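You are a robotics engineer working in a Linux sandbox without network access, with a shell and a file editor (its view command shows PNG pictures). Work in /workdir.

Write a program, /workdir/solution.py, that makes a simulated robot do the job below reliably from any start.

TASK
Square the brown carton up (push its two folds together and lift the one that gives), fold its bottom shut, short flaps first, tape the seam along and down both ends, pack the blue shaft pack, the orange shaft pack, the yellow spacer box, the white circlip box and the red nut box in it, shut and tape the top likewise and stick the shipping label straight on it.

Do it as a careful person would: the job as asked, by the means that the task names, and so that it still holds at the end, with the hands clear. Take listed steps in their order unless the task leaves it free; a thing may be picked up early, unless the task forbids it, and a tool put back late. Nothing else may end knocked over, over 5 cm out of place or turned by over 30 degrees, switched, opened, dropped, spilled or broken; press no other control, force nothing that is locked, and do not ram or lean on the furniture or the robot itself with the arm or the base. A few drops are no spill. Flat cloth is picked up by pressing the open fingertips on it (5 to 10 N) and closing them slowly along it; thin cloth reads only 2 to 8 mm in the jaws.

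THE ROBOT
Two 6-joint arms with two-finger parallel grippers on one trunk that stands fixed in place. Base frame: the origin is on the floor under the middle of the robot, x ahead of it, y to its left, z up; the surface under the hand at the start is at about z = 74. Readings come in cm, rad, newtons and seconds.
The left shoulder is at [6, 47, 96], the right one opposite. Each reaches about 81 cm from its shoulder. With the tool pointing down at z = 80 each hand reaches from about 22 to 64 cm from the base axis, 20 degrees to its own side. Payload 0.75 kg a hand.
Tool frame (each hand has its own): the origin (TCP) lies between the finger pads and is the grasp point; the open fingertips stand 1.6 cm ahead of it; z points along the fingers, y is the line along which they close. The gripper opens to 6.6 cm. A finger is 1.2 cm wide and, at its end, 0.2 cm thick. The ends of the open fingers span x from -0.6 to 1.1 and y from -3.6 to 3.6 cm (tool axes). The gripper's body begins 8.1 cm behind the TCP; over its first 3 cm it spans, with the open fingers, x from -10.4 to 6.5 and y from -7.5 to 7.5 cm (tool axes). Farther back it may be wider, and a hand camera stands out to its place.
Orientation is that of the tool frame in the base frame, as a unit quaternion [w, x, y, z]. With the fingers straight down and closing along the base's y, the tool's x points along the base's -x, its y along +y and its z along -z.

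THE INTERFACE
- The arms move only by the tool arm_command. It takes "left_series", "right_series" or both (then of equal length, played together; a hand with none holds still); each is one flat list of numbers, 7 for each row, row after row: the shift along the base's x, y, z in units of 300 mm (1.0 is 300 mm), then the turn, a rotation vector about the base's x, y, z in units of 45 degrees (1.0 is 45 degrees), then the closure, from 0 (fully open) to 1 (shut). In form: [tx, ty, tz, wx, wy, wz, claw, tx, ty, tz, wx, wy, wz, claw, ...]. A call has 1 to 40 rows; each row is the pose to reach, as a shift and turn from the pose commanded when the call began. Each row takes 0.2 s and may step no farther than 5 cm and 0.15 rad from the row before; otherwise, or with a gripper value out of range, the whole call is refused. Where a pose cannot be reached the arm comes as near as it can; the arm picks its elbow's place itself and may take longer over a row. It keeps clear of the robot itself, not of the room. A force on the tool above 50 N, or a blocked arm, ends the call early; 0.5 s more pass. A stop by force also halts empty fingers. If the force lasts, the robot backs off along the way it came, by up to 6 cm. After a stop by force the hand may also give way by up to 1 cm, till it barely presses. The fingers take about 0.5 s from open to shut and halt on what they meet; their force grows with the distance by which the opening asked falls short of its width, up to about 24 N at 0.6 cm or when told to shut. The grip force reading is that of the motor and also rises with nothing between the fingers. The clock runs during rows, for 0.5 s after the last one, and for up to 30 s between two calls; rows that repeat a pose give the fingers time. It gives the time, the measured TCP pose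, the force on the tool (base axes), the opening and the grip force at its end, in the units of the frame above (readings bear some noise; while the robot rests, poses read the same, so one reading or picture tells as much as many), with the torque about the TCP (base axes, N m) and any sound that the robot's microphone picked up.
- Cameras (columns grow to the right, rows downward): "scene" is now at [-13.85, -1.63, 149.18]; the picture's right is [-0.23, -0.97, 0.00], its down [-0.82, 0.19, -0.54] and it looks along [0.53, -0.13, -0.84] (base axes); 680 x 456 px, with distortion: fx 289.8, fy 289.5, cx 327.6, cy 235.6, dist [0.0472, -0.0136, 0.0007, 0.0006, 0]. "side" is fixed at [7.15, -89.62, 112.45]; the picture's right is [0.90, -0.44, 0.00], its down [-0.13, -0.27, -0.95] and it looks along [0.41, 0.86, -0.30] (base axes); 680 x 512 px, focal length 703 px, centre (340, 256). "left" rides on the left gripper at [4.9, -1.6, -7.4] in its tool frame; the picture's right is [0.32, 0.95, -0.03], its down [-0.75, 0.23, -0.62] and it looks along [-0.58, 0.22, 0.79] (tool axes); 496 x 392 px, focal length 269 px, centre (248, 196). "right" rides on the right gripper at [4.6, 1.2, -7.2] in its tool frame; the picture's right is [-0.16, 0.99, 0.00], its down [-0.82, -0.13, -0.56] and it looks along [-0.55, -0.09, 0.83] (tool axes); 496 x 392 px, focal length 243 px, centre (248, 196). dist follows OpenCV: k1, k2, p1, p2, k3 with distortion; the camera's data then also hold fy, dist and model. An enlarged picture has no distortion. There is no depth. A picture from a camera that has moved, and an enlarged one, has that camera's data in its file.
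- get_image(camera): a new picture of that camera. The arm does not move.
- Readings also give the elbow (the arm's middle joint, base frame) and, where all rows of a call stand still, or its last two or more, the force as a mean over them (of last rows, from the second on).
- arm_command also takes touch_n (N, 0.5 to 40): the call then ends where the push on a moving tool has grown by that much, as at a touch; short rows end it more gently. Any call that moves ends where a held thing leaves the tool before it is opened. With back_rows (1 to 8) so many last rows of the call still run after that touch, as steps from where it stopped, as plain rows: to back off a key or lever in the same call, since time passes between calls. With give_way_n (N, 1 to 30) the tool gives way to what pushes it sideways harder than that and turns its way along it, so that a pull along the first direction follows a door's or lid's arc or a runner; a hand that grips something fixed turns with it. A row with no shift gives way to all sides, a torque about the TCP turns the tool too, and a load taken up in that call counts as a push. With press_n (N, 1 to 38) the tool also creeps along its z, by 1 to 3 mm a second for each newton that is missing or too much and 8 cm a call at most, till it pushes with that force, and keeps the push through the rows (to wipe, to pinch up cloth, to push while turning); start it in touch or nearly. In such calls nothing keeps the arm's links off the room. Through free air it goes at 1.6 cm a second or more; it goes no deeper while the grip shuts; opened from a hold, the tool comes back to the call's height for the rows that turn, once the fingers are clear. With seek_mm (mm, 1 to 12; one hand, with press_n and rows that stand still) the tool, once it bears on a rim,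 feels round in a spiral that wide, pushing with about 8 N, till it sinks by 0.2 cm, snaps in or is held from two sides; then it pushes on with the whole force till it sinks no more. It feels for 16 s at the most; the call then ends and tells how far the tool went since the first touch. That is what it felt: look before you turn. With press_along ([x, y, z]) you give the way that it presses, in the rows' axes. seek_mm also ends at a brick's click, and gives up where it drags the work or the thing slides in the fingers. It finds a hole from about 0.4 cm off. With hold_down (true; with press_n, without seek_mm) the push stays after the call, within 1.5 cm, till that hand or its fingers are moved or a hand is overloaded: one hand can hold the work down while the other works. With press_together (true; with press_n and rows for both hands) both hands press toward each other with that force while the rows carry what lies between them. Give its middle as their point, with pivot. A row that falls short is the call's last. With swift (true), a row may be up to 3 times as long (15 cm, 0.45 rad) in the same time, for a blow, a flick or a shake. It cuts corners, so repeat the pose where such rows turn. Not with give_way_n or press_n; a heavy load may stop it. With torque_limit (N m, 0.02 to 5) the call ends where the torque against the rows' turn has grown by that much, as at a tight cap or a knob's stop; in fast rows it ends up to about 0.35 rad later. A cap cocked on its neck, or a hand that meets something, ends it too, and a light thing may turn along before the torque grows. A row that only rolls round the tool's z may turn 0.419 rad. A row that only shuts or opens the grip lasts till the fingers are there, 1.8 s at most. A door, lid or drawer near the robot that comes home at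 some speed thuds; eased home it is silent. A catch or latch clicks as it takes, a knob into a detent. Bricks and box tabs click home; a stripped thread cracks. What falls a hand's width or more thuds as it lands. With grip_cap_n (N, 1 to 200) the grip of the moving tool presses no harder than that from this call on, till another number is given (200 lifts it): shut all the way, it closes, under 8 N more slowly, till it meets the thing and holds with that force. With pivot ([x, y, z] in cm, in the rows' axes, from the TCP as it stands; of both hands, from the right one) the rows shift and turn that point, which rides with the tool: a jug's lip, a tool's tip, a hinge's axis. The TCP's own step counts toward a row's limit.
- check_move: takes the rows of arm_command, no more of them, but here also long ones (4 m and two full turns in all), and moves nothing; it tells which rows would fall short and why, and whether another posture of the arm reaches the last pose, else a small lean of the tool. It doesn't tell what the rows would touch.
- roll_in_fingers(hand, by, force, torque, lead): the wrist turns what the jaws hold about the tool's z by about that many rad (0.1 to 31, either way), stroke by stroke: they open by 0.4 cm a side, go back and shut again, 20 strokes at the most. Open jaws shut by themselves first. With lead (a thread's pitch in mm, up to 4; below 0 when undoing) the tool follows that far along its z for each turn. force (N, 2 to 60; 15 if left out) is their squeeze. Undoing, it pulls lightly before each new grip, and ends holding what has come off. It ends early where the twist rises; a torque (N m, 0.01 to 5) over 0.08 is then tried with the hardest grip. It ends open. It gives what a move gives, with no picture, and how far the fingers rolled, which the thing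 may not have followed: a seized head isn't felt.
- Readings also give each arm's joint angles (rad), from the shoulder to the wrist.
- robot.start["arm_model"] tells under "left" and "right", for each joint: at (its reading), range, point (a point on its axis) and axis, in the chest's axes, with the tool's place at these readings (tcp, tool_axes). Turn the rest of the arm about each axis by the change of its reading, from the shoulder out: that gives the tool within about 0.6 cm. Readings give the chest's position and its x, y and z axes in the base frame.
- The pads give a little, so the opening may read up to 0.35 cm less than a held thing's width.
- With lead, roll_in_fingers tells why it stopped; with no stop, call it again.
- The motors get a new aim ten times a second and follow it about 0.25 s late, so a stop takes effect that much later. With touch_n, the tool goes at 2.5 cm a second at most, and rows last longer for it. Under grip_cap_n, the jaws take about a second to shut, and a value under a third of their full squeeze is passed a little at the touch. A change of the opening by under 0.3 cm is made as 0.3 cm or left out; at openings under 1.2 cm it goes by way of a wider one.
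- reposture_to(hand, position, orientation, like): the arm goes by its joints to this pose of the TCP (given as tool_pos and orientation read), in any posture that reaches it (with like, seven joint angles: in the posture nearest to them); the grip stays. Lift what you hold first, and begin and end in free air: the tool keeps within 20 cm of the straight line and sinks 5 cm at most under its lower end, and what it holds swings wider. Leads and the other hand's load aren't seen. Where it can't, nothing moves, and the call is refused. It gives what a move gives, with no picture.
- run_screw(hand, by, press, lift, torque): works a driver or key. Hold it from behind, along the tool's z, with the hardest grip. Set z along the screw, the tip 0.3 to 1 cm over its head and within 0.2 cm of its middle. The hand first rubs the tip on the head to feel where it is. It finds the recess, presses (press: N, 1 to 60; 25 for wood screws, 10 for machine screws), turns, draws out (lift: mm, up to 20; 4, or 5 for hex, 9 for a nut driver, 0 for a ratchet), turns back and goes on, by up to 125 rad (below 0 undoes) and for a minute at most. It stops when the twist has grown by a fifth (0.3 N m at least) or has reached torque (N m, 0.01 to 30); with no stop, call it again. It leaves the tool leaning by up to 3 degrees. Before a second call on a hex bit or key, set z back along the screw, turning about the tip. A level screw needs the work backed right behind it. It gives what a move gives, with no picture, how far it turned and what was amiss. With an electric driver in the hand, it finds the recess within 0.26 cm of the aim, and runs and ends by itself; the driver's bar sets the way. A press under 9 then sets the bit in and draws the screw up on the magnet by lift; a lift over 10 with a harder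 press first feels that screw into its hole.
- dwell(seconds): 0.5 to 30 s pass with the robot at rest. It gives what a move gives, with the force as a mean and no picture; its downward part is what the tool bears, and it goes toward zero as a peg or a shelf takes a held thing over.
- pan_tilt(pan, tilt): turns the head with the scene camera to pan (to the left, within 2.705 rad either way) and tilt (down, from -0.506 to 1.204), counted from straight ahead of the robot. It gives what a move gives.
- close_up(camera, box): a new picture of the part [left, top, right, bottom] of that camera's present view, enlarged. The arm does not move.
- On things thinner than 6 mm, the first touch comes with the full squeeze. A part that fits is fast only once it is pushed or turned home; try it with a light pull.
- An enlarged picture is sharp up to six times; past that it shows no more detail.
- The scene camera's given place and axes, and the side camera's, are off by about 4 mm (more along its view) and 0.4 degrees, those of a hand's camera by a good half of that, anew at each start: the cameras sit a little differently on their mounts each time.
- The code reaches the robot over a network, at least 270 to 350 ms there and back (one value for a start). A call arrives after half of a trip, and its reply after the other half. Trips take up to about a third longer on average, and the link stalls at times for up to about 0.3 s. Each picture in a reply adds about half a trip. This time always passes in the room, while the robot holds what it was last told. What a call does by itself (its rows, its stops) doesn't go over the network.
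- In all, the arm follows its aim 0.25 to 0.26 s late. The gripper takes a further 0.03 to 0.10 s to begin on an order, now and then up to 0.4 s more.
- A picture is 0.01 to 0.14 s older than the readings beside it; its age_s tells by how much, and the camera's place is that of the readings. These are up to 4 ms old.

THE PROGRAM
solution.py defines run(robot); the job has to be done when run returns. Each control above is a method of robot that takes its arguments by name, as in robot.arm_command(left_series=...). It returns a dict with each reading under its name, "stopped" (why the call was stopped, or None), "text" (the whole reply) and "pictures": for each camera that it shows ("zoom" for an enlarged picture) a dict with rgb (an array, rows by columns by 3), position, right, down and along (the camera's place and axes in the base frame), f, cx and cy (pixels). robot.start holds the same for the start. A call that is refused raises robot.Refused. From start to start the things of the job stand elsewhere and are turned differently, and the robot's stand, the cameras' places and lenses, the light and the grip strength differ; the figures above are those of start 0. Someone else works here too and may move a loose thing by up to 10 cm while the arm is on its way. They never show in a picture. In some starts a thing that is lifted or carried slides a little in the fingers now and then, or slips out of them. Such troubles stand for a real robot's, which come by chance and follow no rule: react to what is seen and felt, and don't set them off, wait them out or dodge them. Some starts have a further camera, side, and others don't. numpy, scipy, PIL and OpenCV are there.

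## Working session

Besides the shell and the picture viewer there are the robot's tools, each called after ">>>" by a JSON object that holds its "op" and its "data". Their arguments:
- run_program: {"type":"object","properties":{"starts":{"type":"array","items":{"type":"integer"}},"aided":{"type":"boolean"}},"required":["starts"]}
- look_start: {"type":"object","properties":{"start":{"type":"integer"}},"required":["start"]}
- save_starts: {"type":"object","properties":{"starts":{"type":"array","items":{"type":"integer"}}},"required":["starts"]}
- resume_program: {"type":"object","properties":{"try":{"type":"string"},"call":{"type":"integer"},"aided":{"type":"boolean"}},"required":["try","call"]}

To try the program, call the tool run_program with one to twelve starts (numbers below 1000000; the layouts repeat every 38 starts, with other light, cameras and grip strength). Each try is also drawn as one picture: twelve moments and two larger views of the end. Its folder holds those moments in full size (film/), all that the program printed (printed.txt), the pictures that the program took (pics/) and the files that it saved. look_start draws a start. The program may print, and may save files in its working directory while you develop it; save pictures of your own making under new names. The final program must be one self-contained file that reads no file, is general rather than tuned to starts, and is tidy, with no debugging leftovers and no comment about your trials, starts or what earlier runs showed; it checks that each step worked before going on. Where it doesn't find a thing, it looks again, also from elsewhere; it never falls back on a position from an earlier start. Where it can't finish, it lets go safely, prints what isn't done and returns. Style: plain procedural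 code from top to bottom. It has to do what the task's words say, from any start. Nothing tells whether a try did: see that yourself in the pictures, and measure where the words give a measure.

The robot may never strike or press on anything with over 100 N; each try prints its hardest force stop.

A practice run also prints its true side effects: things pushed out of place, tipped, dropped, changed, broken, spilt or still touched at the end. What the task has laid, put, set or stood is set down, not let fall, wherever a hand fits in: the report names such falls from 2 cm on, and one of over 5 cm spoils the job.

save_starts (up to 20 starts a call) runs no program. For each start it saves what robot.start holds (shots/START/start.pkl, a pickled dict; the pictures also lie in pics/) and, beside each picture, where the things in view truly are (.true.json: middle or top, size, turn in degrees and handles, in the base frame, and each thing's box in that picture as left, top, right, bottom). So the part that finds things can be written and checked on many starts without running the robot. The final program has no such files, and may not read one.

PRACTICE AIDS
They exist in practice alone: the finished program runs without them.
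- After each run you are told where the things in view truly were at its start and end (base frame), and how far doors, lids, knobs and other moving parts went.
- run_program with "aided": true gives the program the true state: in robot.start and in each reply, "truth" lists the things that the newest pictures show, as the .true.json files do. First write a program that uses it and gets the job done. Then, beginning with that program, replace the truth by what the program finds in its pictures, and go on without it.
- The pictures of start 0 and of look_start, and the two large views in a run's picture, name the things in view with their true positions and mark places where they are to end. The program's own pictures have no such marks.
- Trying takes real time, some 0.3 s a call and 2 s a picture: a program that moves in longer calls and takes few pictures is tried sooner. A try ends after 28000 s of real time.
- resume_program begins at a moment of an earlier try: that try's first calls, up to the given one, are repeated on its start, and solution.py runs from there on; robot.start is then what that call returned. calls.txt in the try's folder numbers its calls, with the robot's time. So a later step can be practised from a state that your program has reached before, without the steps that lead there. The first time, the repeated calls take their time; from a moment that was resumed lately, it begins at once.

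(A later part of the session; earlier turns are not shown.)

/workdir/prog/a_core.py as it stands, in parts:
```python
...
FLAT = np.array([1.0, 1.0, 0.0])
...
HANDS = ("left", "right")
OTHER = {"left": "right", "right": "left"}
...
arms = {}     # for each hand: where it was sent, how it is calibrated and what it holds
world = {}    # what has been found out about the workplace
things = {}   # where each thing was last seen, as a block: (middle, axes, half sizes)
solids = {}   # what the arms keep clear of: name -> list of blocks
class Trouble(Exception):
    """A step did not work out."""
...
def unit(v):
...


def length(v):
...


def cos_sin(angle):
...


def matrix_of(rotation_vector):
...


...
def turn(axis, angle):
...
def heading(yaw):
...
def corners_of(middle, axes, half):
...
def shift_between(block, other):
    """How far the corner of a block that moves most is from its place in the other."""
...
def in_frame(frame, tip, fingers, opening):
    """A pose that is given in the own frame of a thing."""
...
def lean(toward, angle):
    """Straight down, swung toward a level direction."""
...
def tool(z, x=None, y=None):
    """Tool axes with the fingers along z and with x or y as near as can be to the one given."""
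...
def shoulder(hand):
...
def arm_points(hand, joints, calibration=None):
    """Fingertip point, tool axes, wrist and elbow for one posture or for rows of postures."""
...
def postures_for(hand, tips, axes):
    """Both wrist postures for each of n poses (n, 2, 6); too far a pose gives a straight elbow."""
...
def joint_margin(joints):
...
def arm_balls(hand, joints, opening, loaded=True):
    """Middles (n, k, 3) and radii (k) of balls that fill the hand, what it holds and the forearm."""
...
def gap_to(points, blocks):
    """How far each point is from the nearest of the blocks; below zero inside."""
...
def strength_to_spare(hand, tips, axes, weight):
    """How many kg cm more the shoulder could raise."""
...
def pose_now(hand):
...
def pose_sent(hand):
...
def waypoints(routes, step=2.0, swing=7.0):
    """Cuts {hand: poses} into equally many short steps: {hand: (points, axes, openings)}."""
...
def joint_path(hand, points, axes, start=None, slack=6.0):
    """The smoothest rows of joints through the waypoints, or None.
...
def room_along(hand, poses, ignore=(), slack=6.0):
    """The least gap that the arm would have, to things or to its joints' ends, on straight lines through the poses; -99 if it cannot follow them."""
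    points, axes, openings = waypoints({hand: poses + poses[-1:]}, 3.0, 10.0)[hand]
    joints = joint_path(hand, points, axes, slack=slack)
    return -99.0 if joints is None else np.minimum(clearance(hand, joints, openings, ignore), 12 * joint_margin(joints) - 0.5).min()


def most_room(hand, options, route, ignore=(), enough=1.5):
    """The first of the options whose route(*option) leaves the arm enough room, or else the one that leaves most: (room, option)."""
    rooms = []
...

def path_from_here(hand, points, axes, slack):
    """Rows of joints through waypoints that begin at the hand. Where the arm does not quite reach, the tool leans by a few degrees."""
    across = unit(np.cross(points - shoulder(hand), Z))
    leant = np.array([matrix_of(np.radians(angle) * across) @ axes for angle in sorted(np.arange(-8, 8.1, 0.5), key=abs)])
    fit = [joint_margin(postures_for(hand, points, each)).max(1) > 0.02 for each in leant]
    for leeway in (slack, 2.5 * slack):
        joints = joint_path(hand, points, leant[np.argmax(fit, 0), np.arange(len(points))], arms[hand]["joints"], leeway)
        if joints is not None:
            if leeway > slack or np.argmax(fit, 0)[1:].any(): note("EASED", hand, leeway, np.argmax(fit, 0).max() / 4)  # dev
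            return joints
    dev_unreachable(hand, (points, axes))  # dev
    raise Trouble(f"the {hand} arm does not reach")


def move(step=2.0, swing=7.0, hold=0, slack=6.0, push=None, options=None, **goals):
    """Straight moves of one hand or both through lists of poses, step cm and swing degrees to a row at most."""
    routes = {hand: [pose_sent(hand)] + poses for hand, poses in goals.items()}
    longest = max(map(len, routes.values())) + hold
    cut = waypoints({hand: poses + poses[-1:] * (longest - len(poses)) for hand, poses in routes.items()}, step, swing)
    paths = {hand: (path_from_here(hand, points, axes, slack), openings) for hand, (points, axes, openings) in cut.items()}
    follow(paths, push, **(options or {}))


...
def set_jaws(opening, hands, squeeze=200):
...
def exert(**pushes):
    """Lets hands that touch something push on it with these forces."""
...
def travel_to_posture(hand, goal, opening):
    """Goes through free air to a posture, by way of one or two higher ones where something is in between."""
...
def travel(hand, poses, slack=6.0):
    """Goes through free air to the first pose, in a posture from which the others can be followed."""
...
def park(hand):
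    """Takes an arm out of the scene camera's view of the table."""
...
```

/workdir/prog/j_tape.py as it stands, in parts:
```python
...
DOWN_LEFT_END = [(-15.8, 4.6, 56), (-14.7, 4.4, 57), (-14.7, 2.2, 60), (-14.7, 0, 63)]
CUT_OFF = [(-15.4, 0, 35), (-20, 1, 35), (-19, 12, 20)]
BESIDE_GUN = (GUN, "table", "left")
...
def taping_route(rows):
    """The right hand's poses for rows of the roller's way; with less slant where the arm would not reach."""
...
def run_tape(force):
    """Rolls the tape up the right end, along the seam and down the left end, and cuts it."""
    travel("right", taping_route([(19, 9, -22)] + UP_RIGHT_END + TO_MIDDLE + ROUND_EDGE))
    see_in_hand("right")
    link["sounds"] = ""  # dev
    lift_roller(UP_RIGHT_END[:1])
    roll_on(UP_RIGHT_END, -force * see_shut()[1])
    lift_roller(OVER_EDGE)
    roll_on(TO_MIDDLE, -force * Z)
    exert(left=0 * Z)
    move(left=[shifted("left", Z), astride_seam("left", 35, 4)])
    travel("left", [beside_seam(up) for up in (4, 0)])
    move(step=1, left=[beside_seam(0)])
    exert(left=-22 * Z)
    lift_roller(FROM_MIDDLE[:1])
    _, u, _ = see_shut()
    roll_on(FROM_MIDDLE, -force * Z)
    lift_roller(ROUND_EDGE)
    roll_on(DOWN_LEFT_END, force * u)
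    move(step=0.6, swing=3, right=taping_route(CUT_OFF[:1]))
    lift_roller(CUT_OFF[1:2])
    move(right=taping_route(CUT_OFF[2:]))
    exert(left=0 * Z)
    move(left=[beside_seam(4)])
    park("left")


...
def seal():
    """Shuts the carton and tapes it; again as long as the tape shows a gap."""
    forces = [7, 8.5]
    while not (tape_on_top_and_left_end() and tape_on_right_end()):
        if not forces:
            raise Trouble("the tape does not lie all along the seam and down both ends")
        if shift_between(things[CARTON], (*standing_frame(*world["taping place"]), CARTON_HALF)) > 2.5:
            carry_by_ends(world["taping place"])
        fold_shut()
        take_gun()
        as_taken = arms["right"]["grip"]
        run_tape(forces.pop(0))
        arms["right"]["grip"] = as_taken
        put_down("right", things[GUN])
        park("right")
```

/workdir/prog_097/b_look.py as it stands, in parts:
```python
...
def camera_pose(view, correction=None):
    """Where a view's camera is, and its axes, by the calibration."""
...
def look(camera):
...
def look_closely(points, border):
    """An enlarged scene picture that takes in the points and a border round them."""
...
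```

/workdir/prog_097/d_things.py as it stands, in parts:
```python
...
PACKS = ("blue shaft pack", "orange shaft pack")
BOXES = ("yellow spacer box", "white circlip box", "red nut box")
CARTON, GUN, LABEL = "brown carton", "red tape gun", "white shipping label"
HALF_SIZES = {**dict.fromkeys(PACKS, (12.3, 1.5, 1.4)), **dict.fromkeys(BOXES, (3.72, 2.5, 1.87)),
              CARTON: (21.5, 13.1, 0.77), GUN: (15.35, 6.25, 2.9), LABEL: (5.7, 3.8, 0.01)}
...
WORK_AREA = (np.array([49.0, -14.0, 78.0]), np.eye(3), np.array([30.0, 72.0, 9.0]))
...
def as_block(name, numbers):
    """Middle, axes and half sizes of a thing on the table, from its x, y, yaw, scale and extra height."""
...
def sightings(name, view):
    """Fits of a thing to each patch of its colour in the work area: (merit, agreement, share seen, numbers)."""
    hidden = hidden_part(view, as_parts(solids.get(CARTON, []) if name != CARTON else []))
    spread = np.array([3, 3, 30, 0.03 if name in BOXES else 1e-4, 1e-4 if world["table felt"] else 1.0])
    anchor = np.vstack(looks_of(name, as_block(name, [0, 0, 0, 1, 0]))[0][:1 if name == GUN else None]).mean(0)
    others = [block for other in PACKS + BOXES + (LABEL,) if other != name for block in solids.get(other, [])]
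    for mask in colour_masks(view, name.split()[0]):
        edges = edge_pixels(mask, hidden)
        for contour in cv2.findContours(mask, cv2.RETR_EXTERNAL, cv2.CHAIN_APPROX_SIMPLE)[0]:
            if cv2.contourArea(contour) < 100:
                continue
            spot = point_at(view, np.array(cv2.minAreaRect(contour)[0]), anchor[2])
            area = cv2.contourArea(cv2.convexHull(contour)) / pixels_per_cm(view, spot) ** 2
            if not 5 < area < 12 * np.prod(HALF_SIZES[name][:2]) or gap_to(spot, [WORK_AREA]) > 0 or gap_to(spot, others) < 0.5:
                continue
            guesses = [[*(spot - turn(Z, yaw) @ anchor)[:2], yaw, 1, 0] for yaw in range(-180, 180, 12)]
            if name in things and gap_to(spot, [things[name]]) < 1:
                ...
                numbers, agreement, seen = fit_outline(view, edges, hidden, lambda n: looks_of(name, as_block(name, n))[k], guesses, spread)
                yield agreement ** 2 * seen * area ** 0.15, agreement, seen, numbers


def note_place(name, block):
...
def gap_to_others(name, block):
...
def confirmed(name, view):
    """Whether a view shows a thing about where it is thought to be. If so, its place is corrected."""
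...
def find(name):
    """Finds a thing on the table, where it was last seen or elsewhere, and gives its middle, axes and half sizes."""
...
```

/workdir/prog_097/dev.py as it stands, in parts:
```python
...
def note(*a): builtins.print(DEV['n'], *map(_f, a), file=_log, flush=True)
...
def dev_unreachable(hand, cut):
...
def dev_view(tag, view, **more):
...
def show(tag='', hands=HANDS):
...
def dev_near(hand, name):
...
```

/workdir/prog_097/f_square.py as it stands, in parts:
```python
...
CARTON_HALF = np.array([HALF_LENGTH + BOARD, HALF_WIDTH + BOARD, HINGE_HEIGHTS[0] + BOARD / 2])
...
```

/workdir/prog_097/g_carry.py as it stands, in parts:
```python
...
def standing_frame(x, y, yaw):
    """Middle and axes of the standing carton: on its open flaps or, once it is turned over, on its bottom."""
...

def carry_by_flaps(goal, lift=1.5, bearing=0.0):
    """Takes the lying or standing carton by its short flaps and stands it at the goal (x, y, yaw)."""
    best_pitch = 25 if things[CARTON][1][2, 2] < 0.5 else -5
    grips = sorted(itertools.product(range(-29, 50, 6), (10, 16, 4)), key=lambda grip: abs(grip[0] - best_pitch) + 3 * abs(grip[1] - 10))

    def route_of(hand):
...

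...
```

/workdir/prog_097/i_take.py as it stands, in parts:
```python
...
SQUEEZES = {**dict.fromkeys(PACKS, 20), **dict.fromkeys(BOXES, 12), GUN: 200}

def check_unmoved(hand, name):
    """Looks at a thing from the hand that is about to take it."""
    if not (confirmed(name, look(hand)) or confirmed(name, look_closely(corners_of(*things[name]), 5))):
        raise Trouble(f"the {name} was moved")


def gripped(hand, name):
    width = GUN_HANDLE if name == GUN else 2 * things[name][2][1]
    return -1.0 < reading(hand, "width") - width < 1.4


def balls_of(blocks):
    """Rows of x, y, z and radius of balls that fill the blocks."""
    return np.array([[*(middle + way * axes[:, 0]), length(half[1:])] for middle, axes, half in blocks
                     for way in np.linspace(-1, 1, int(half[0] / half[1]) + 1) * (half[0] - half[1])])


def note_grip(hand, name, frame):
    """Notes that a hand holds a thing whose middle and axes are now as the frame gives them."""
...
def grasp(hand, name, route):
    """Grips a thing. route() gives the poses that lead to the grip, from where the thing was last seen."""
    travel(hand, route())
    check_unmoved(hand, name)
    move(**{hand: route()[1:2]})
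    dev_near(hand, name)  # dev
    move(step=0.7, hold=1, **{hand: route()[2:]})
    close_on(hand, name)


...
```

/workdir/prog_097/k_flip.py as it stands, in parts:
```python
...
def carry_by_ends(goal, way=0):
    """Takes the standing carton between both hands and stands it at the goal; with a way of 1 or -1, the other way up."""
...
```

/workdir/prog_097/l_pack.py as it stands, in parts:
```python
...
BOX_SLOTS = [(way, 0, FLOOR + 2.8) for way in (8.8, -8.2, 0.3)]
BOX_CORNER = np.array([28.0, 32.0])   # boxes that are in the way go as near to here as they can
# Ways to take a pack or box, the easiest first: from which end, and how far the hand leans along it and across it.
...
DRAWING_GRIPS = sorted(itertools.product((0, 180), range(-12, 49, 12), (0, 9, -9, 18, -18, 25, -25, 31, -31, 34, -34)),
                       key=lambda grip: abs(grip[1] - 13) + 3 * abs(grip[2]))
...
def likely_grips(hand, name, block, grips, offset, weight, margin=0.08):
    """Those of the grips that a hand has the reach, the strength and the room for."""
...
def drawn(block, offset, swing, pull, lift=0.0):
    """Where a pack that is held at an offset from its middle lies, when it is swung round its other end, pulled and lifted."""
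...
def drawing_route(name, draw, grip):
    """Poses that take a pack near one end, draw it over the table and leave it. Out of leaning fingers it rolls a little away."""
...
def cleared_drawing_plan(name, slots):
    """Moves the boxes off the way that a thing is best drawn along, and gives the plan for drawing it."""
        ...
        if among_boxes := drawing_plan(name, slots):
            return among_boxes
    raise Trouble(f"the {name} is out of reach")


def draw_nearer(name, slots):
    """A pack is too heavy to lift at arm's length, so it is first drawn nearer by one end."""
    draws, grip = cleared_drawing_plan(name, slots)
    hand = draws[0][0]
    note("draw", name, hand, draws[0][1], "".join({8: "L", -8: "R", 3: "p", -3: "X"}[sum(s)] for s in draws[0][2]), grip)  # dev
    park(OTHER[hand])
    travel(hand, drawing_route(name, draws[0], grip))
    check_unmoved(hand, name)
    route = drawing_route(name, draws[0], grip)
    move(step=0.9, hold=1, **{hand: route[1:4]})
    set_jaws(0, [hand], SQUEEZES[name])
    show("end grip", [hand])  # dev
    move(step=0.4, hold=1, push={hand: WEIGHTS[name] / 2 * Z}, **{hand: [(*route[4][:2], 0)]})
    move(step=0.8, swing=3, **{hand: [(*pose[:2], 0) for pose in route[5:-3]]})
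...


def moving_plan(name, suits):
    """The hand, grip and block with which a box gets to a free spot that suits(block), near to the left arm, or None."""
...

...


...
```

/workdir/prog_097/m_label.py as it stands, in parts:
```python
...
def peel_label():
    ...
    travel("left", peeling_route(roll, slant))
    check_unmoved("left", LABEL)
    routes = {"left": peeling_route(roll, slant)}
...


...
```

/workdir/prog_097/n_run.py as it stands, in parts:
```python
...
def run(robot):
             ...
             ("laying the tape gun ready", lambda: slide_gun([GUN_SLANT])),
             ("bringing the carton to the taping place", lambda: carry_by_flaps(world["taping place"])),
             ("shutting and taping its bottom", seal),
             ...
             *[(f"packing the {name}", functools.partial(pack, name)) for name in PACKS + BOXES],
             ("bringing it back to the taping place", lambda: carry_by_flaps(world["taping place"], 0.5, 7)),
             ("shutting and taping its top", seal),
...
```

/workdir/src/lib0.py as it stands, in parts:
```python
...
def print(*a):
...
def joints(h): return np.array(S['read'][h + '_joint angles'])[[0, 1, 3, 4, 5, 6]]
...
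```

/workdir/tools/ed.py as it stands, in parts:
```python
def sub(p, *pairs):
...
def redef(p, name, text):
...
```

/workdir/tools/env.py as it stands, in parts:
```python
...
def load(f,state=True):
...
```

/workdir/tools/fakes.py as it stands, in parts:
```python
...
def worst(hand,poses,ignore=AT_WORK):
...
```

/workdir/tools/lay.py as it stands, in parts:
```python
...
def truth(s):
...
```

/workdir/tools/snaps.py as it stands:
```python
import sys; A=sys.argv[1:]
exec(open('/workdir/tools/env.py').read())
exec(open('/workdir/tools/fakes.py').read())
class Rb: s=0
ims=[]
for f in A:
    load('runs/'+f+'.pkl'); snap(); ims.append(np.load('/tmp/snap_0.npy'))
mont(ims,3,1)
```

```bash
cd /workdir && cat > /tmp/st.py <<'E'
exec(open('/workdir/tools/env.py').read())
for R in sorted(glob.glob('runs/09[567]_start*')):
    sts=sorted(glob.glob(R+'/state_*.pkl'),key=lambda f:int(f.split('_')[-1][:-4]))
    load(sts[-1])
    if 'taping place' not in world: continue
    L=open(R+'/log.txt').read().split('\n')
    J=[json.loads(l) for l in open(R+'/joints.txt')]
    # calls after the last 'seen' with u<-19
    out=[]
    for l in L:
        m=re.match(r'(\d+) seen true .* sent \[\s*(-[\d.]+)',l)
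        if m and float(m[2])<-19:
            n=int(m[1]); a=[j for j in J if j[1]=='right' and j[0]<n][-1]; b=[j for j in J if j[1]=='right' and j[0]>n]
            if not b: continue
            b=b[0]
            s=[float(strength_to_spare('right',*arm_points('right',np.array(j[2][6:12]))[:2],3.5)) for j in (a,b)]
            out.append('%d s %.1f %.1f q2 %.2f>%.2f err %.2f q3 %.2f'%(n,*s,a[2][7],b[2][7],b[3][1]-b[2][7],b[2][8]))
    print(R[5:],world['taping place'],out)
E
python3 /tmp/st.py
```

```text
095_start1 [ 37.5 -17.  -52.5] []
095_start10 [ 37.5 -17.  -52.5] ['402 s 28.0 41.7 q2 0.40>0.15 err 0.00 q3 1.23', '677 s 22.0 37.3 q2 0.53>0.20 err -0.00 q3 1.43']
095_start15 [ 38.37 -17.   -52.5 ] []
095_start19 [ 37.5 -17.  -52.5] ['382 s 25.7 38.2 q2 0.46>0.26 err -0.00 q3 0.96']
095_start3 [ 37.5 -17.  -52.5] ['375 s 23.4 36.0 q2 0.50>0.30 err 0.00 q3 0.93', '462 s 21.4 33.9 q2 0.54>0.34 err -0.01 q3 0.87', '760 s 16.9 31.3 q2 0.64>0.33 err 0.00 q3 1.13']
095_start36 [ 37.5 -17.  -52.5] []
095_start5 [ 37.5 -17.  -52.5] ['324 s 26.8 40.4 q2 0.41>0.15 err 0.00 q3 1.30', '408 s 24.8 38.3 q2 0.45>0.20 err -0.00 q3 1.21', '504 s 25.8 39.2 q2 0.43>0.18 err -0.00 q3 1.24', '588 s 26.5 39.8 q2 0.42>0.17 err 0.00 q3 1.25', '684 s 29.0 42.5 q2 0.37>0.11 err 0.01 q3 1.37', '782 s 21.4 35.3 q2 0.50>0.24 err 0.01 q3 1.18', '879 s 22.8 36.5 q2 0.48>0.22 err 0.01 q3 1.21', '964 s 22.6 36.2 q2 0.48>0.23 err 0.01 q3 1.19']
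095_start7 [ 37.5 -17.  -52.5] ['316 s 23.4 35.8 q2 0.50>0.30 err 0.00 q3 0.90', '627 s 15.6 30.1 q2 0.66>0.34 err 0.01 q3 1.12']
096_start1 [ 37.5 -17.  -52.5] ['311 s 15.5 28.0 q2 0.65>0.43 err 0.01 q3 0.77']
096_start15 [ 38.12 -17.   -52.5 ] ['552 s 16.1 32.5 q2 0.68>0.41 err -0.00 q3 0.65', '638 s 16.0 31.3 q2 0.67>0.43 err -0.01 q3 0.64']
096_start19 [ 37.5 -17.  -52.5] ['367 s 19.2 33.2 q2 0.55>0.30 err -0.01 q3 1.00', '452 s 15.1 28.5 q2 0.66>0.44 err 0.00 q3 0.71', '555 s 19.7 33.4 q2 0.54>0.29 err -0.01 q3 1.02', '863 s 15.1 29.9 q2 0.67>0.36 err -0.01 q3 1.08']
096_start20 [ 37.5 -17.  -52.5] ['344 s 22.3 36.1 q2 0.47>0.21 err -0.00 q3 1.20']
096_start23 [ 35.  -17.  -52.5] ['323 s 22.2 36.2 q2 0.49>0.23 err 0.00 q3 1.15', '425 s 8.1 8.1 q2 0.73>0.73 err 0.02 q3 0.71']
096_start28 [ 37.5 -17.  -52.5] ['308 s 22.6 36.1 q2 0.48>0.23 err -0.00 q3 1.15']
096_start33 [ 37.5 -17.  -52.5] ['347 s 15.4 29.4 q2 0.60>0.33 err 0.00 q3 1.01']
096_start36 [ 37.5 -17.  -52.5] ['394 s 13.3 28.0 q2 0.72>0.47 err 0.01 q3 0.63', '682 s 10.9 24.9 q2 0.78>0.46 err -0.00 q3 0.96']
096_start5 [ 37.5 -17.  -52.5] ['327 s 19.9 33.9 q2 0.53>0.27 err 0.00 q3 1.11']
097_start1 [ 38.79 -17.   -52.5 ] ['349 s 12.4 27.6 q2 0.73>0.46 err -0.01 q3 0.67']
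097_start11 [ 37.5 -17.  -52.5] []
097_start15 [ 42.  -15.5 -52.5] ['305 s 13.4 13.4 q2 0.69>0.69 err -0.00 q3 0.72', '728 s 9.6 17.4 q2 0.77>0.57 err 0.16 q3 0.95']
097_start2 [ 37.5 -17.  -52.5] ['318 s 15.7 29.8 q2 0.59>0.33 err 0.00 q3 1.01']
097_start20 [ 38.12 -17.   -52.5 ] ['341 s 18.7 32.4 q2 0.53>0.27 err 0.00 q3 1.12', '683 s 20.1 35.5 q2 0.56>0.21 err 0.00 q3 1.47']
097_start21 [ 40.85 -16.07 -52.5 ] ['336 s 15.6 28.1 q2 0.60>0.36 err -0.00 q3 0.98', '772 s 17.1 31.4 q2 0.63>0.29 err -0.00 q3 1.37']
097_start23 [ 35.  -17.  -52.5] ['330 s 20.7 34.9 q2 0.52>0.26 err 0.01 q3 1.11', '696 s 31.8 36.3 q2 0.35>0.23 err -0.00 q3 1.42']
097_start25 [ 38.63 -17.   -52.5 ] []
097_start26 [ 37.59 -17.   -52.5 ] ['311 s 17.1 30.8 q2 0.58>0.33 err 0.00 q3 0.97']
097_start28 [ 37.5 -17.  -52.5] ['335 s 20.4 34.1 q2 0.51>0.26 err -0.00 q3 1.10', '656 s 21.0 36.2 q2 0.55>0.22 err -0.00 q3 1.43']
097_start33 [ 39.01 -17.   -52.5 ] ['347 s 16.9 30.4 q2 0.56>0.31 err -0.00 q3 1.05', '667 s 21.0 35.8 q2 0.54>0.21 err -0.00 q3 1.45']
097_start5 [ 37.94 -17.   -52.5 ] ['335 s 18.1 31.4 q2 0.55>0.30 err -0.00 q3 1.07', '638 s 21.4 36.6 q2 0.55>0.21 err -0.00 q3 1.47']
```

```bash
cd /workdir && cat tools/build.py; sed -n '726,732p' runs/097_start15/calls.txt | cut -c1-300; cat > /tmp/c.py <<'E'
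exec(open('/workdir/tools/env.py').read())
d=load('runs/097_start15/view_0727_held.pkl')
pickle.dump({k:d[k] for k in ('arms','world','solids','things','DEV','link')},open('runs/097_start15/state_727.pkl','wb'))
P=[pose_sent('right')]+taping_route(CUT_OFF[2:])
p,a,o=waypoints({'right':P})['right']; j=joint_path('right',p,a)
for k in range(len(j)):
    B,r=arm_balls('right',j[k:k+1],0); L,rl=arm_balls('left',arms['left']['joints'][None],6.6)
    g=length(B[0][:,None]-L[0][None])-r[:,None]-rl[None]; i=np.unravel_index(g.argmin(),g.shape)
    print(p[k],j[k],strength_to_spare('right',p[k],a[k],3.5).round(1),g.min().round(1),i,len(r),len(rl))
E
python3 /tmp/c.py; grep -h strength runs/097_start15/log.txt; grep -B1 strength runs/097_start15/log.txt | grep trial | cut -c1-150
```

```text
# build.py final | build.py [exp.py|-] [run call]
import sys,base64,glob,zlib,re
src='\n\n'.join(open(f).read() for f in sorted(glob.glob('/workdir/prog/[a-z]_*.py')))
a=sys.argv[1:]
if a[:1]==['final']:
    open('/workdir/solution.py','w').write(''.join(l for l in src.splitlines(True) if not l.rstrip().endswith('# dev'))); sys.exit()
st=''
if len(a)>2: st=base64.b64encode(zlib.compress(open(sorted(glob.glob(f'/workdir/runs/{a[1]}*/state_{a[2]}.pkl'),key=len)[0],'rb').read())).decode()
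job='job=whole=run\n'+(open(a[0]).read() if a and a[0]!='-' else '')
open('/workdir/solution.py','w').write(src+open('/workdir/prog/dev.py').read()+f'\nSTATE={st!r}\n'+job+'\ndef run(robot): dev_main(robot, job)\n')
726 1626.1 s arm_command
727 1626.4 s close_up
728 1627.0 s close_up
729 1628.7 s arm_command
730 1630.2 s arm_command
[26.17  7.59 97.99] [ 1.53  0.77  0.9  -0.98  1.46  0.68] 9.6 5.4 (np.int64(42), np.int64(14)) 54 34
[26.67  6.97 99.76] [ 1.52  0.71  0.92 -0.95  1.45  0.67] 11.6 5.4 (np.int64(42), np.int64(14)) 54 34
[ 27.17   6.35 101.54] [ 1.5   0.66  0.94 -0.92  1.44  0.65] 13.5 5.6 (np.int64(42), np.int64(14)) 54 34
[ 27.66   5.72 103.31] [ 1.48  0.61  0.95 -0.9   1.43  0.63] 15.5 5.8 (np.int64(39), np.int64(14)) 54 34
[ 28.16   5.1  105.08] [ 1.47  0.57  0.95 -0.87  1.43  0.61] 17.4 5.5 (np.int64(36), np.int64(14)) 54 34
[ 28.66   4.48 106.86] [ 1.45  0.54  0.95 -0.83  1.43  0.58] 19.1 5.2 (np.int64(36), np.int64(14)) 54 34
[ 29.16   3.86 108.63] [ 1.43  0.5   0.93 -0.8   1.43  0.55] 20.9 5.0 (np.int64(36), np.int64(14)) 54 34
[ 29.66   3.24 110.4 ] [ 1.4   0.48  0.91 -0.77  1.44  0.52] 22.5 5.2 (np.int64(36), np.int64(14)) 54 34
246 strength 34.94 126.00
381 strength 50.40 126.00
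425 strength 38.61 126.00
451 strength 1.84 126.00
475 strength 65.80 126.00
539 strength 1.20 126.00
561 strength 58.15 126.00
582 strength 74.26 126.00
604 strength 68.64 126.00
673 strength 32.76 126.00
246 trial r p [ 54.79 -51.09  78.08] dp [-0.19 -0.19 -0.26] dR [-0.  0. -0.] F [  9.8  -1.9 -10.9] w 2.17
381 trial l p [47.37 34.98 78.  ] dp [0.27 0.2  0.19] dR [ 0.2 -0.4 -0. ] F [ 0.6  0.9 -8.1] w 4.79
425 trial l p [49.11 18.29 78.66] dp [ 0.08 -0.34  0.14] dR [-0.2 -0.5 -0.6] F [ 5.8 -2.9 -6.5] w 4.83
451 trial l p [54.02 22.51 78.11] dp [ 0.38 -0.02  0.47] dR [-0.  -0.6 -0.1] F [ 4.3 -2.7 -9.4] w 2.95
475 trial l p [37.99 36.99 77.93] dp [-0.04 -0.19  0.08] dR [-0.3  0.1 -0.4] F [-1.5 -0.1 -8.5] w 4.68
539 trial r p [ 56.4  -24.79  78.08] dp [0.15 0.06 0.36] dR [ 0.5 -0.4 -0.3] F [ 0.8  0.8 -9.1] w 2.75
561 trial l p [37.26 22.74 77.85] dp [ 0.01 -0.12  0.08] dR [-0.1 -0.2 -0.3] F [ 4.8 -2.6 -7.8] w 4.69
582 trial l p [31.51 30.9  77.84] dp [ 0.07 -0.14  0.04] dR [ 0.   0.  -0.2] F [-0.2 -0.4 -8. ] w 4.65
604 trial l p [37.83 37.4  77.82] dp [ 0.09 -0.04  0.02] dR [ 0.4 -0.1 -0.1] F [-1.   1.  -7.9] w 4.68
673 trial r p [ 55.26 -51.85  78.08] dp [-0.15 -0.03 -0.26] dR [0.1 0.2 0.2] F [  9.7  -1.7 -11.8] w 2.17
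```

```bash
cd /workdir && cat > /tmp/mc.py <<'E'
exec(open('/workdir/tools/env.py').read())
rng=np.random.default_rng(0); out={n:[] for n in ('pack','box')}; tot={'pack':0,'box':0}
sys.path.insert(0,'/workdir/tools'); from lay import truth
for s in range(38):
    load(f'st/{s}.pkl'); T=truth(s)
    for b in BOXES:
        solids.pop(b,None); t=T[b]; things[b]=as_block(b,[*t['centre'][:2],t['yaw'],t['size'][0]/7.44,0])
    for n in PACKS+BOXES:
        m,R,h=things[n]; kind='pack' if n in PACKS else 'box'
        for k in range(25):
            b=(m+rng.uniform(4,10)*heading(rng.uniform(0,360)),R,h)
            if gap_to_others(n,b)<1: continue
            tot[kind]+=1
            ok=any(likely_grips(H,n,b,DRAWING_GRIPS,sh*h[0],0,0.04) for H in HANDS for sh in ((.88,-.88,.6,-.6) if n in PACKS else (.6,-.6)))
            if not ok:
                c=[(length((p-shoulder(H))*FLAT),abs(90-np.degrees(np.arccos(unit((p-shoulder(H))*FLAT)@R[:,0]))),w) for H in HANDS for w in (-.88,-.6,-.3,0,.3,.6,.88) for p in [b[0]+w*h[0]*R[:,0]]]
                out[kind].append(min(c))
for k in out:
    o=np.array(out[k]); print(k,tot[k],len(o))
    if len(o): print(np.percentile(o[:,0],[0,25,50,75,90,100]),np.percentile(o[:,1],[0,25,50,75,90,100]),np.unique(abs(o[:,2]),return_counts=True))
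E
python3 /tmp/mc.py
```

```text
pack 1240 32
[66.84 70.71 71.68 72.31 72.96 75.1 ] [ 2.58 13.03 17.85 20.92 27.33 53.13] (array([0.88]), array([32]))
box 1837 43
[18.76 30.28 58.46 67.   70.67 73.89] [ 0.74 47.05 61.97 84.33 89.2  89.87] (array([0.6 , 0.88]), array([ 1, 42]))
```

```bash
cd /workdir && cat tools/ed.py && cat > /tmp/e.py <<'E'
exec(open('/workdir/tools/ed.py').read())
sub('d','''            if not 5 < area < 12 * np.prod(HALF_SIZES[name][:2]) or gap_to(spot, [WORK_AREA]) > 0 or gap_to(spot, others) < 0.5:
                continue
''','''            sight = spot + np.outer([0, 1.5, 3], unit(camera_pose(view)[0] - spot))
            if not 5 < area < 12 * np.prod(HALF_SIZES[name][:2]) or gap_to(spot, [WORK_AREA]) > 0 or gap_to(sight, others).min() < 0.3:
                continue
''','''                yield agreement ** 2 * seen * area ** 0.15, agreement, seen, numbers
''','''                if abs(numbers[3] - 1) < 0.125:
                    yield agreement ** 2 * seen * area ** 0.15, agreement, seen, numbers
''')
redef('a','path_from_here','''def eased_path(hand, points, axes, start, slack):
    """Rows of joints through the waypoints. Where the arm does not quite reach, the tool leans or rolls by a few degrees."""
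    across = unit(np.cross(points - shoulder(hand), Z))
    eased = np.array([matrix_of(np.radians(angle) * axis) @ axes
                      for angle in sorted(np.arange(-8, 8.1, 0.5), key=abs) for axis in (across, axes[..., 2])])
    margins = np.array([joint_margin(postures_for(hand, points, each)) for each in eased])
    for leeway, postures in itertools.product((slack, 2.5 * slack), ([0, 1], [0], [1])):
        least = np.argmax(margins[..., postures].max(-1) > 0.02, 0)
        joints = joint_path(hand, points, eased[least, np.arange(len(points))], start, leeway)
        if joints is not None:
            if leeway > slack or least[1:].any(): note("EASED", hand, leeway, postures, least.max() / 8)  # dev
            return joints
    dev_unreachable(hand, (points, axes))  # dev
    raise Trouble(f"the {hand} arm does not reach")
''')
sub('a','path_from_here(hand, points, axes, slack), openings','eased_path(hand, points, axes, arms[hand]["joints"], slack), openings',
'''    joints = joint_path(hand, points, axes, slack=slack)
    if joints is None:
        dev_unreachable(hand, (points, axes))  # dev
        raise Trouble(f"the {hand} arm does not reach")
    travel_to_posture(hand, joints[0], poses[0][2])
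''','''    travel_to_posture(hand, eased_path(hand, points, axes, None, slack)[0], poses[0][2])
''')
sub('j','CUT_OFF = [(-15.4, 0, 35), (-20, 1, 35), (-19, 12, 20)]','CUT_OFF = [(-15.4, 0, 35), (-20, 1, 35), (-20, 6, 20), (-19, 12, 0)]',
'    move(right=taping_route(CUT_OFF[2:]))','    move(step=1, swing=4, right=taping_route(CUT_OFF[2:]))',
'''        if shift_between(things[CARTON], (*standing_frame(*world["taping place"]), CARTON_HALF)) > 2.5:
            carry_by_ends(world["taping place"])
''','''        if shift_between(things[CARTON], (*standing_frame(*world["taping place"]), CARTON_HALF)) > 2.5:
            if max(world["upper flaps"]) < 15:
                carry_by_flaps(world["taping place"])
            elif not world["packed"]:
                carry_by_ends(world["taping place"])
''')
sub('g','''def carry_by_flaps(goal, lift=1.5, bearing=0.0):
    """Takes the lying or standing carton by its short flaps and stands it at the goal (x, y, yaw)."""
''','''def carry_by_flaps(goal):
    """Takes the lying or standing carton by its short flaps and stands it at the goal (x, y, yaw)."""
    lift, bearing = (0.5, 7) if world["packed"] else (1.5, 0)
''')
sub('n','carry_by_flaps(world["taping place"], 0.5, 7)','carry_by_flaps(world["taping place"])')
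redef('i','check_unmoved','''def come_around(hand, name, route):
    """Takes a hand through the first poses of route() to a thing, and watches on the way that this stays where it is."""
    travel(hand, route())
    for last in (False, True):
        if not (confirmed(name, look(hand)) or confirmed(name, look_closely(corners_of(*things[name]), 5))):
            raise Trouble(f"the {name} was moved")
        move(**{hand: route()[1:2]})
        as_seen = things[name]
        if last or confirmed(name, look(hand)):
            return note_place(name, as_seen)
        note("NEAR", name)  # dev
        move(**{hand: route()[:1]})
''')
sub('i','''    travel(hand, route())
    check_unmoved(hand, name)
    move(**{hand: route()[1:2]})
    dev_near(hand, name)  # dev
''','''    come_around(hand, name, lambda: route() + [(route()[-1][0] + 5 * Z, *route()[-1][1:])])
''')
sub('l','''    travel(hand, drawing_route(name, draws[0], grip))
    check_unmoved(hand, name)
    route = drawing_route(name, draws[0], grip)
    move(step=0.9, hold=1, **{hand: route[1:4]})
    set_jaws(0, [hand], SQUEEZES[name])
    show("end grip", [hand])  # dev
''','''    come_around(hand, name, lambda: drawing_route(name, draws[0], grip))
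    route = drawing_route(name, draws[0], grip)
    move(step=0.9, hold=1, **{hand: route[2:4]})
    set_jaws(0, [hand], SQUEEZES[name])
    show("end grip", [hand])  # dev
    if not gripped(hand, name):
        raise Trouble(f"the {name} is not in the jaws")
''','''            return among_boxes
    raise Trouble(f"the {name} is out of reach")
''','''            return among_boxes
    return None
''','''def draw_nearer(name, slots):
    """A pack is too heavy to lift at arm's length, so it is first drawn nearer by one end."""
    draws, grip = cleared_drawing_plan(name, slots)
''','''def draw_nearer(name, draws, grip):
    """A pack is too heavy to lift at arm's length, so it is first drawn nearer by one end."""
''','''        else:
            draw_nearer(name, slots)
''','''        elif drawing := cleared_drawing_plan(name, slots):
            draw_nearer(name, *drawing)
        else:
            rake_nearer(name)
''','''def moving_plan(''','''def raking_route(name, side, share, angle, end):
    """Poses that lay the pad of the upper finger on a thing's top, just beyond one of its sides, and draw it to that side."""
    away, opening = heading(side), 2.1 / cos_sin(angle)[1]
    fingers = tool(lean(away, angle), y=Z)
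    tip = things[name][2] * (share * heading(side + 90) - away + Z) + 1.2 * away - opening / 2 * fingers[:, 1]
    return [in_frame(things[name], tip - back * away + up * Z, fingers @ turn(Z, end), opening)
            for back, up in ((6, 7), (1.5, 0.7), (0, 0.7), (0, 0), (RAKE, 0), (RAKE + 1, 5))]


def raking_plan(name):
    """The hand, and the numbers for the raking route, with which a thing is raked onto free table; or None."""
    middle, axes, half = things[name]
    for angle, hand, side, share, end in itertools.product((42, 46, 50, 54), HANDS, (0, 90, 180, 270), (0, 0.88, -0.88), (0, 180)):
        way, away = (side, share * (name in PACKS and side % 180 > 0), angle, end), axes @ heading(side)
        raked = drawn(things[name], way[1] * heading(side + 90)[0], np.degrees(RAKE / half[0]) * 0.6 * np.sign(way[1]), 0) if way[1] else (middle - RAKE * away, axes, half)
        if (away @ unit((raking_route(name, *way)[3][0] - shoulder(hand)) * FLAT) > 0.7 and gap_to_others(name, raked) > 0.5
                and room_along(hand, raking_route(name, *way), (name, "table", *HANDS)) > 0):
            return hand, way
    return None


def rake_nearer(name):
    """What lies too far off to be gripped is drawn a little nearer under one finger."""
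    plan = raking_plan(name)
    note("rake", name, plan)  # dev
    if not plan:
        raise Trouble(f"the {name} is out of reach")
    hand, way = plan
    park(OTHER[hand])
    come_around(hand, name, lambda: raking_route(name, *way))
    route = raking_route(name, *way)
    move(step=0.5, **{hand: route[2:4]})
    exert(**{hand: -6 * Z})
    show("rake", [hand]); dev_view("rake", look_closely(pose_now(hand)[0], 10))  # dev
    move(step=0.5, **{hand: route[4:5]})
    show("raked", [hand]); dev_view("rake", look_closely(pose_now(hand)[0], 10))  # dev
    exert(**{hand: 0 * Z})
    move(**{hand: route[5:]})
    park(hand)
    find(name)


def moving_plan(''','''BOX_CORNER =''','''RAKE = 5.0
BOX_CORNER =''')
E
python3 /tmp/e.py; grep -n 'check_unmoved\|dev_near' prog/*.py; cat prog/m_label.py
```

```text
def sub(p, *pairs):
    import glob
    p=glob.glob('/workdir/prog/'+p+'_*.py')[0] if len(p)==1 else p; s=open(p).read()
    for a,b in zip(pairs[::2],pairs[1::2]):
        assert s.count(a)==1,(p,a,s.count(a)); s=s.replace(a,b)
    open(p,'w').write(s)
def redef(p, name, text):
    import glob,re
    p=glob.glob('/workdir/prog/'+p+'_*.py')[0]; s=open(p).read()
    m=re.search(r'^def '+name+r'\(.*?(?=\n\n\n|\n?\Z)',s,re.S|re.M); assert m,name
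    s=s[:m.start()]+text.strip('\n')+s[m.end():] if text else s[:m.start()].rstrip('\n')+s[m.end():]
    open(p,'w').write(s)
prog/dev.py:95:def dev_near(hand, name):
prog/m_label.py:72:    check_unmoved("left", LABEL)
# ------------------------------------------------------------------ the label

LABEL_EDGE, LABEL_PINCH, LABEL_ACROSS = 5.7, 1.2, 3.4   # from its middle to its free edge; how much is pinched; its w on the carton


def at_label_edge(roll, slant, back=0.0, up=0.0, opening=0.0):
    """A pose with one finger above the label's free edge and the other below it."""
    return in_frame(things[LABEL], [LABEL_PINCH - LABEL_EDGE - back, 0, up], tool(lean(X, slant), y=roll * Z), opening)


def peeling_route(roll, slant):
    return ([at_label_edge(roll, slant, back, up, 2.6) for back, up in ((5, 4), (3, 0), (0, 0))]
            + [at_label_edge(roll, slant, back, up) for back, up in ((1, 1), (2, 3), (4, 6), (6, 13))])


def laying_label(roll, way, up, dip=45.0, opening=0.0, askew=(0.0, 0.0)):
    """The left hand's pose over the carton. askew is how far the label is swung and shifted in the fingers."""
    fingers = tool(lean(X, 90 - dip), y=roll * Z)
    return on_carton([way, LABEL_ACROSS, CARTON_HALF[2] + up] - askew[1] * fingers[:, 0], fingers @ turn(Y, -askew[0]), opening)


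def see_label_in_hand(roll):
    """How far the drooping label is swung and shifted in the fingers, or None if it does not show there."""
    tip, fingers = pose_now("left")

    def shape(numbers):
        swing, shift, slide, *droops = numbers
        axes = fingers @ turn(Y, swing)
        steps = [axes @ turn(X, roll * droop)[:, 2] * 2 * LABEL_EDGE / 3 for droop in np.cumsum([0, *droops])]
        spine = np.cumsum([tip + axes @ [shift, 0, slide - LABEL_PINCH], *steps], 0)
        return [np.vstack([spine[k:k + 2] + side * HALF_SIZES[LABEL][1] * axes[:, 0] for side in (-1, 1)]) for k in range(3)]

    view = look_closely(tip + 5 * fingers[:, 2], 10)
    numbers, agreement, seen = best_fit(view, "white", hidden_part(view), shape, [[swing, 0, 0, 20, 6] for swing in (0, 8, -8, 16, -16, 25, -25)],
                                        [8, 0.6, 0.5, 8, 4])
    dev_view("label", view, parts=shape(numbers)); note("label in hand", numbers, agreement, seen)  # dev
    return numbers[:2] if agreement > 0.7 and seen > 0.4 else None


def label_lies_straight():
    middle, axes, _ = things[CARTON]

    def shape(numbers):
        return [corners_of(middle + axes @ [*numbers[:2], CARTON_HALF[2]], axes @ turn(Z, numbers[2]), HALF_SIZES[LABEL])]

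    view = look_closely(corners_of(*things[CARTON]), 0)
    numbers, agreement, _ = best_fit(view, "white", hidden_part(view), shape, list(itertools.product((-2, 0, 2), (1, 3, 5), (-15, 0, 15))), [2, 2, 10], 0.25)
    dev_view("label", view, parts=shape(numbers)); note("label lies", numbers, agreement)  # dev
    return agreement > 0.7 and abs(numbers[2]) < 10


def press_label(way):
    """Presses on the label with both right fingertips, and keeps pressing."""
    route = [on_carton([way + up / 3, LABEL_ACROSS, CARTON_HALF[2] + 0.3 + up], tool(lean(-X, 25), x=X), 4.0) for up in (3, 0)]
    if length(pose_sent("right")[0] - route[0][0]) > 8:
        travel("right", route)
    move(step=0.8, right=route)
    exert(right=-9 * Z)


def stop_pressing():
    exert(right=0 * Z)
    move(right=[shifted("right", 3 * Z)])


def peel_label():
    """Peels the label off its feeder and brings it over the carton. Gives the hand's roll, and how askew the label is in it."""
    find(LABEL)
    rolls = sorted((1, -1), key=lambda roll: -room_along("left", [laying_label(roll, -3, up) for up in (12, 2)], AT_WORK))
    roll, slant = roomiest("left", itertools.product(rolls, (65, 60, 55, 50)), peeling_route, (LABEL,))
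    travel("left", peeling_route(roll, slant))
    check_unmoved("left", LABEL)
    routes = {"left": peeling_route(roll, slant)}
    along(routes, 1, 3, step=0.8, hold=1)
    set_jaws(0, ["left"])
    along(routes, 3, None, step=0.7)
    arms["left"]["load"] = np.array([[0, -1.5 * roll, 6, 5.5]])
    del solids[LABEL][0]
    travel("left", [laying_label(roll, -4, 11, 15), laying_label(roll, -3, 12), laying_label(roll, -3.6, 2)])
    dev_label("shown")  # dev
    askew = see_label_in_hand(roll)
    if askew is None and confirmed(LABEL, look_closely(corners_of(*things[LABEL]), 5)):
        raise Trouble("the label is still on its feeder")
    return roll, (0, 0) if askew is None else askew


def stick_label():
    """Lays the label beside the seam, its free end first, and presses it on."""
    see_shut()
    roll, askew = peel_label()
    see_shut()
    move(left=[laying_label(roll, -3, 12, askew=askew)])
    move(step=0.7, left=[laying_label(roll, way, up, askew=askew) for way, up in ((-3, 7), (-3.6, 4), (-3.6, 2))])
    dev_label("laid")  # dev
    press_label(4.3)
    set_jaws(1.6, ["left"])
    move(step=0.6, left=[laying_label(roll, way, up, opening=1.6, askew=askew) for way, up in ((-6.5, 3.5), (-11, 8))])
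    let_go_of_load("left")
    park("left")
    for way in (0.3, -3.7):
        stop_pressing()
        press_label(way)
    stop_pressing()
    park("right")
    dev_label("stuck")  # dev
    see_shut()
    if not label_lies_straight():
        print("Not done: the label does not lie straight on the carton.")
```

```bash
cd /workdir && cat > /tmp/e.py <<'E'
exec(open('/workdir/tools/ed.py').read())
redef('i','come_around','''def check_unmoved(hand, name):
    """Looks at a thing from the hand that is about to take it."""
    if not (confirmed(name, look(hand)) or confirmed(name, look_closely(corners_of(*things[name]), 5))):
        raise Trouble(f"the {name} was moved")


def come_around(hand, name, route):
    """Takes a hand through the first two poses of route() to a thing, and watches on the way that this stays where it is."""
    travel(hand, route())
    for last in (False, True):
        check_unmoved(hand, name)
        move(**{hand: route()[1:2]})
        as_seen = things[name]
        if last or confirmed(name, look(hand)):
            return note_place(name, as_seen)
        note("NEAR", name)  # dev
        move(**{hand: route()[:1]})
''')
redef('l','raking_plan','''def raking_plan(name):
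    """The hand, and the numbers for the raking route, with which a thing is raked onto free table; or None."""
    middle, axes, half = things[name]
    spots = [(side, 0) for side in (0, 90, 180, 270)] + list(itertools.product((90, 270), (0.88, -0.88))) * (name in PACKS)
    for angle, hand, (side, share), end in itertools.product((42, 46, 50, 54), HANDS, spots[::-1], (0, 180)):
        route = raking_route(name, side, share, angle, end)
        if (axes @ heading(side) @ unit((route[3][0] - shoulder(hand)) * FLAT) > 0.7
                and gap_to_others(name, (route[4][0] * FLAT + middle * Z, axes, np.minimum(half, 4))) > 0.5
                and room_along(hand, route, (name, "table", *HANDS)) > 0):
            return hand, (side, share, angle, end)
    return None
''')
s=open('/workdir/prog/dev.py').read(); s=s[:s.index('def dev_near')]; open('/workdir/prog/dev.py','w').write(s)
E
python3 /tmp/e.py; cat > /tmp/c.py <<'E'
exec(open('/workdir/tools/env.py').read())
exec(open('/workdir/tools/fakes.py').read())
for f in ('097_start1/state_422','097_start2/state_416'):
    load(f'runs/{f}.pkl'); n=PACKS[0]; p=raking_plan(n); print(p)
    if p:
        r=raking_route(n,*p[1]); print(worst(p[0],r,(n,*HANDS)), room_along(p[0],r,(n,'table',*HANDS)), postures_for(p[0],r[3][0][None],r[3][1][None]))
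E
python3 /tmp/c.py
```

```text
('right', (90, 0.88, 42, 0))
('0.4 at 5/11', 'table', 4, 0.4) 1.3224591335938314 [[[ 0.46  1.07  0.99 -0.39  0.39  2.08]
  [ 0.46  1.07  0.99  2.75 -0.36 -1.07]]]
None
```

```bash
cd /workdir && cat > /tmp/c.py <<'E'
exec(open('/workdir/tools/env.py').read())
exec(open('/workdir/tools/fakes.py').read())
load(f'runs/097_start2/state_416.pkl'); n=PACKS[0]
for h,sh in (('left',.88),('right',-.88)):
  for a in (42,46,50,54):
    for e in (0,180):
        r=raking_route(n,90,sh,a,e); m,ax,half=things[n]; print(h,a,e,r[3][0],worst(h,r,(n,'table',*HANDS)), gap_to_others(n,(r[4][0]*FLAT+m*Z,ax,np.minimum(half,4))).round(1))
print({k:v[0] for k,v in things.items()})
E
python3 /tmp/c.py; python3 tools/snaps.py 097_start1/state_422 097_start2/state_416
```

```text
left 42 0 [68.24 12.55 75.03] ('unreach 5/11', array([ 0.63,  1.22,  0.68, -0.67,  0.69, -0.65]), np.float64(-0.0)) 7.8
left 42 180 [68.24 12.55 75.03] ('unreach 5/11', array([ 0.63,  1.21,  0.72, -0.68,  0.67,  2.5 ]), np.float64(0.01)) 7.8
left 46 0 [68.39 12.54 75.03] ('-1.9 at 7/11', 'brown carton', 29, -1.9) 7.8
left 46 180 [68.39 12.54 75.03] ('-1.6 at 7/11', 'brown carton', 29, -1.6) 7.8
left 50 0 [68.52 12.53 75.03] ('-2.6 at 7/11', 'brown carton', 29, -2.6) 7.8
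left 50 180 [68.52 12.53 75.03] ('-2.2 at 7/11', 'brown carton', 29, -2.2) 7.8
left 54 0 [68.64 12.53 75.03] ('-3.1 at 7/11', 'brown carton', 29, -3.1) 7.8
left 54 180 [68.64 12.53 75.03] ('-2.7 at 7/11', 'brown carton', 29, -2.7) 7.8
right 42 0 [66.78 -9.05 75.03] ('unreach 4/11', array([ 0.67,  1.44,  0.2 , -0.51,  1.01,  2.45]), np.float64(-0.38)) -1.1
right 42 180 [66.78 -9.05 75.03] ('unreach 4/11', array([ 0.68,  1.44,  0.2 , -0.51,  1.02, -0.69]), np.float64(-0.38)) -1.1
right 46 0 [66.93 -9.06 75.03] ('unreach 5/11', array([ 0.69,  1.35,  0.44, -0.66,  0.86,  2.62]), np.float64(-0.14)) -1.0
right 46 180 [66.93 -9.06 75.03] ('unreach 5/11', array([ 0.69,  1.41,  0.31, -0.62,  0.91, -0.57]), np.float64(-0.27)) -1.0
right 50 0 [67.07 -9.06 75.03] ('unreach 5/11', array([ 0.7 ,  1.32,  0.55, -0.8 ,  0.79,  2.76]), np.float64(-0.1)) -0.9
right 50 180 [67.07 -9.06 75.03] ('unreach 5/11', array([ 0.7 ,  1.35,  0.48, -0.77,  0.82, -0.41]), np.float64(-0.13)) -0.9
right 54 0 [67.18 -9.07 75.03] ('unreach 5/11', array([ 0.71,  1.3 ,  0.62, -0.95,  0.75,  2.91]), np.float64(-0.08)) -0.8
right 54 180 [67.18 -9.07 75.03] ('unreach 5/11', array([ 0.71,  1.33,  0.56, -0.92,  0.77, -0.26]), np.float64(-0.11)) -0.8
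{'brown carton': array([35.28, -0.13, 78.78]), 'white shipping label': array([60.74, 33.38, 80.78]), 'red tape gun': array([ 51.16, -46.75,  76.18]), 'blue shaft pack': array([68.97,  1.66, 74.68]), 'orange shaft pack': array([ 61.97, -21.91,  74.68]), 'yellow spacer box': array([35.34, 23.92, 75.07]), 'red nut box': array([31.94, 33.1 , 75.07]), 'white circlip box': array([33.  , 42.  , 75.05])}
```

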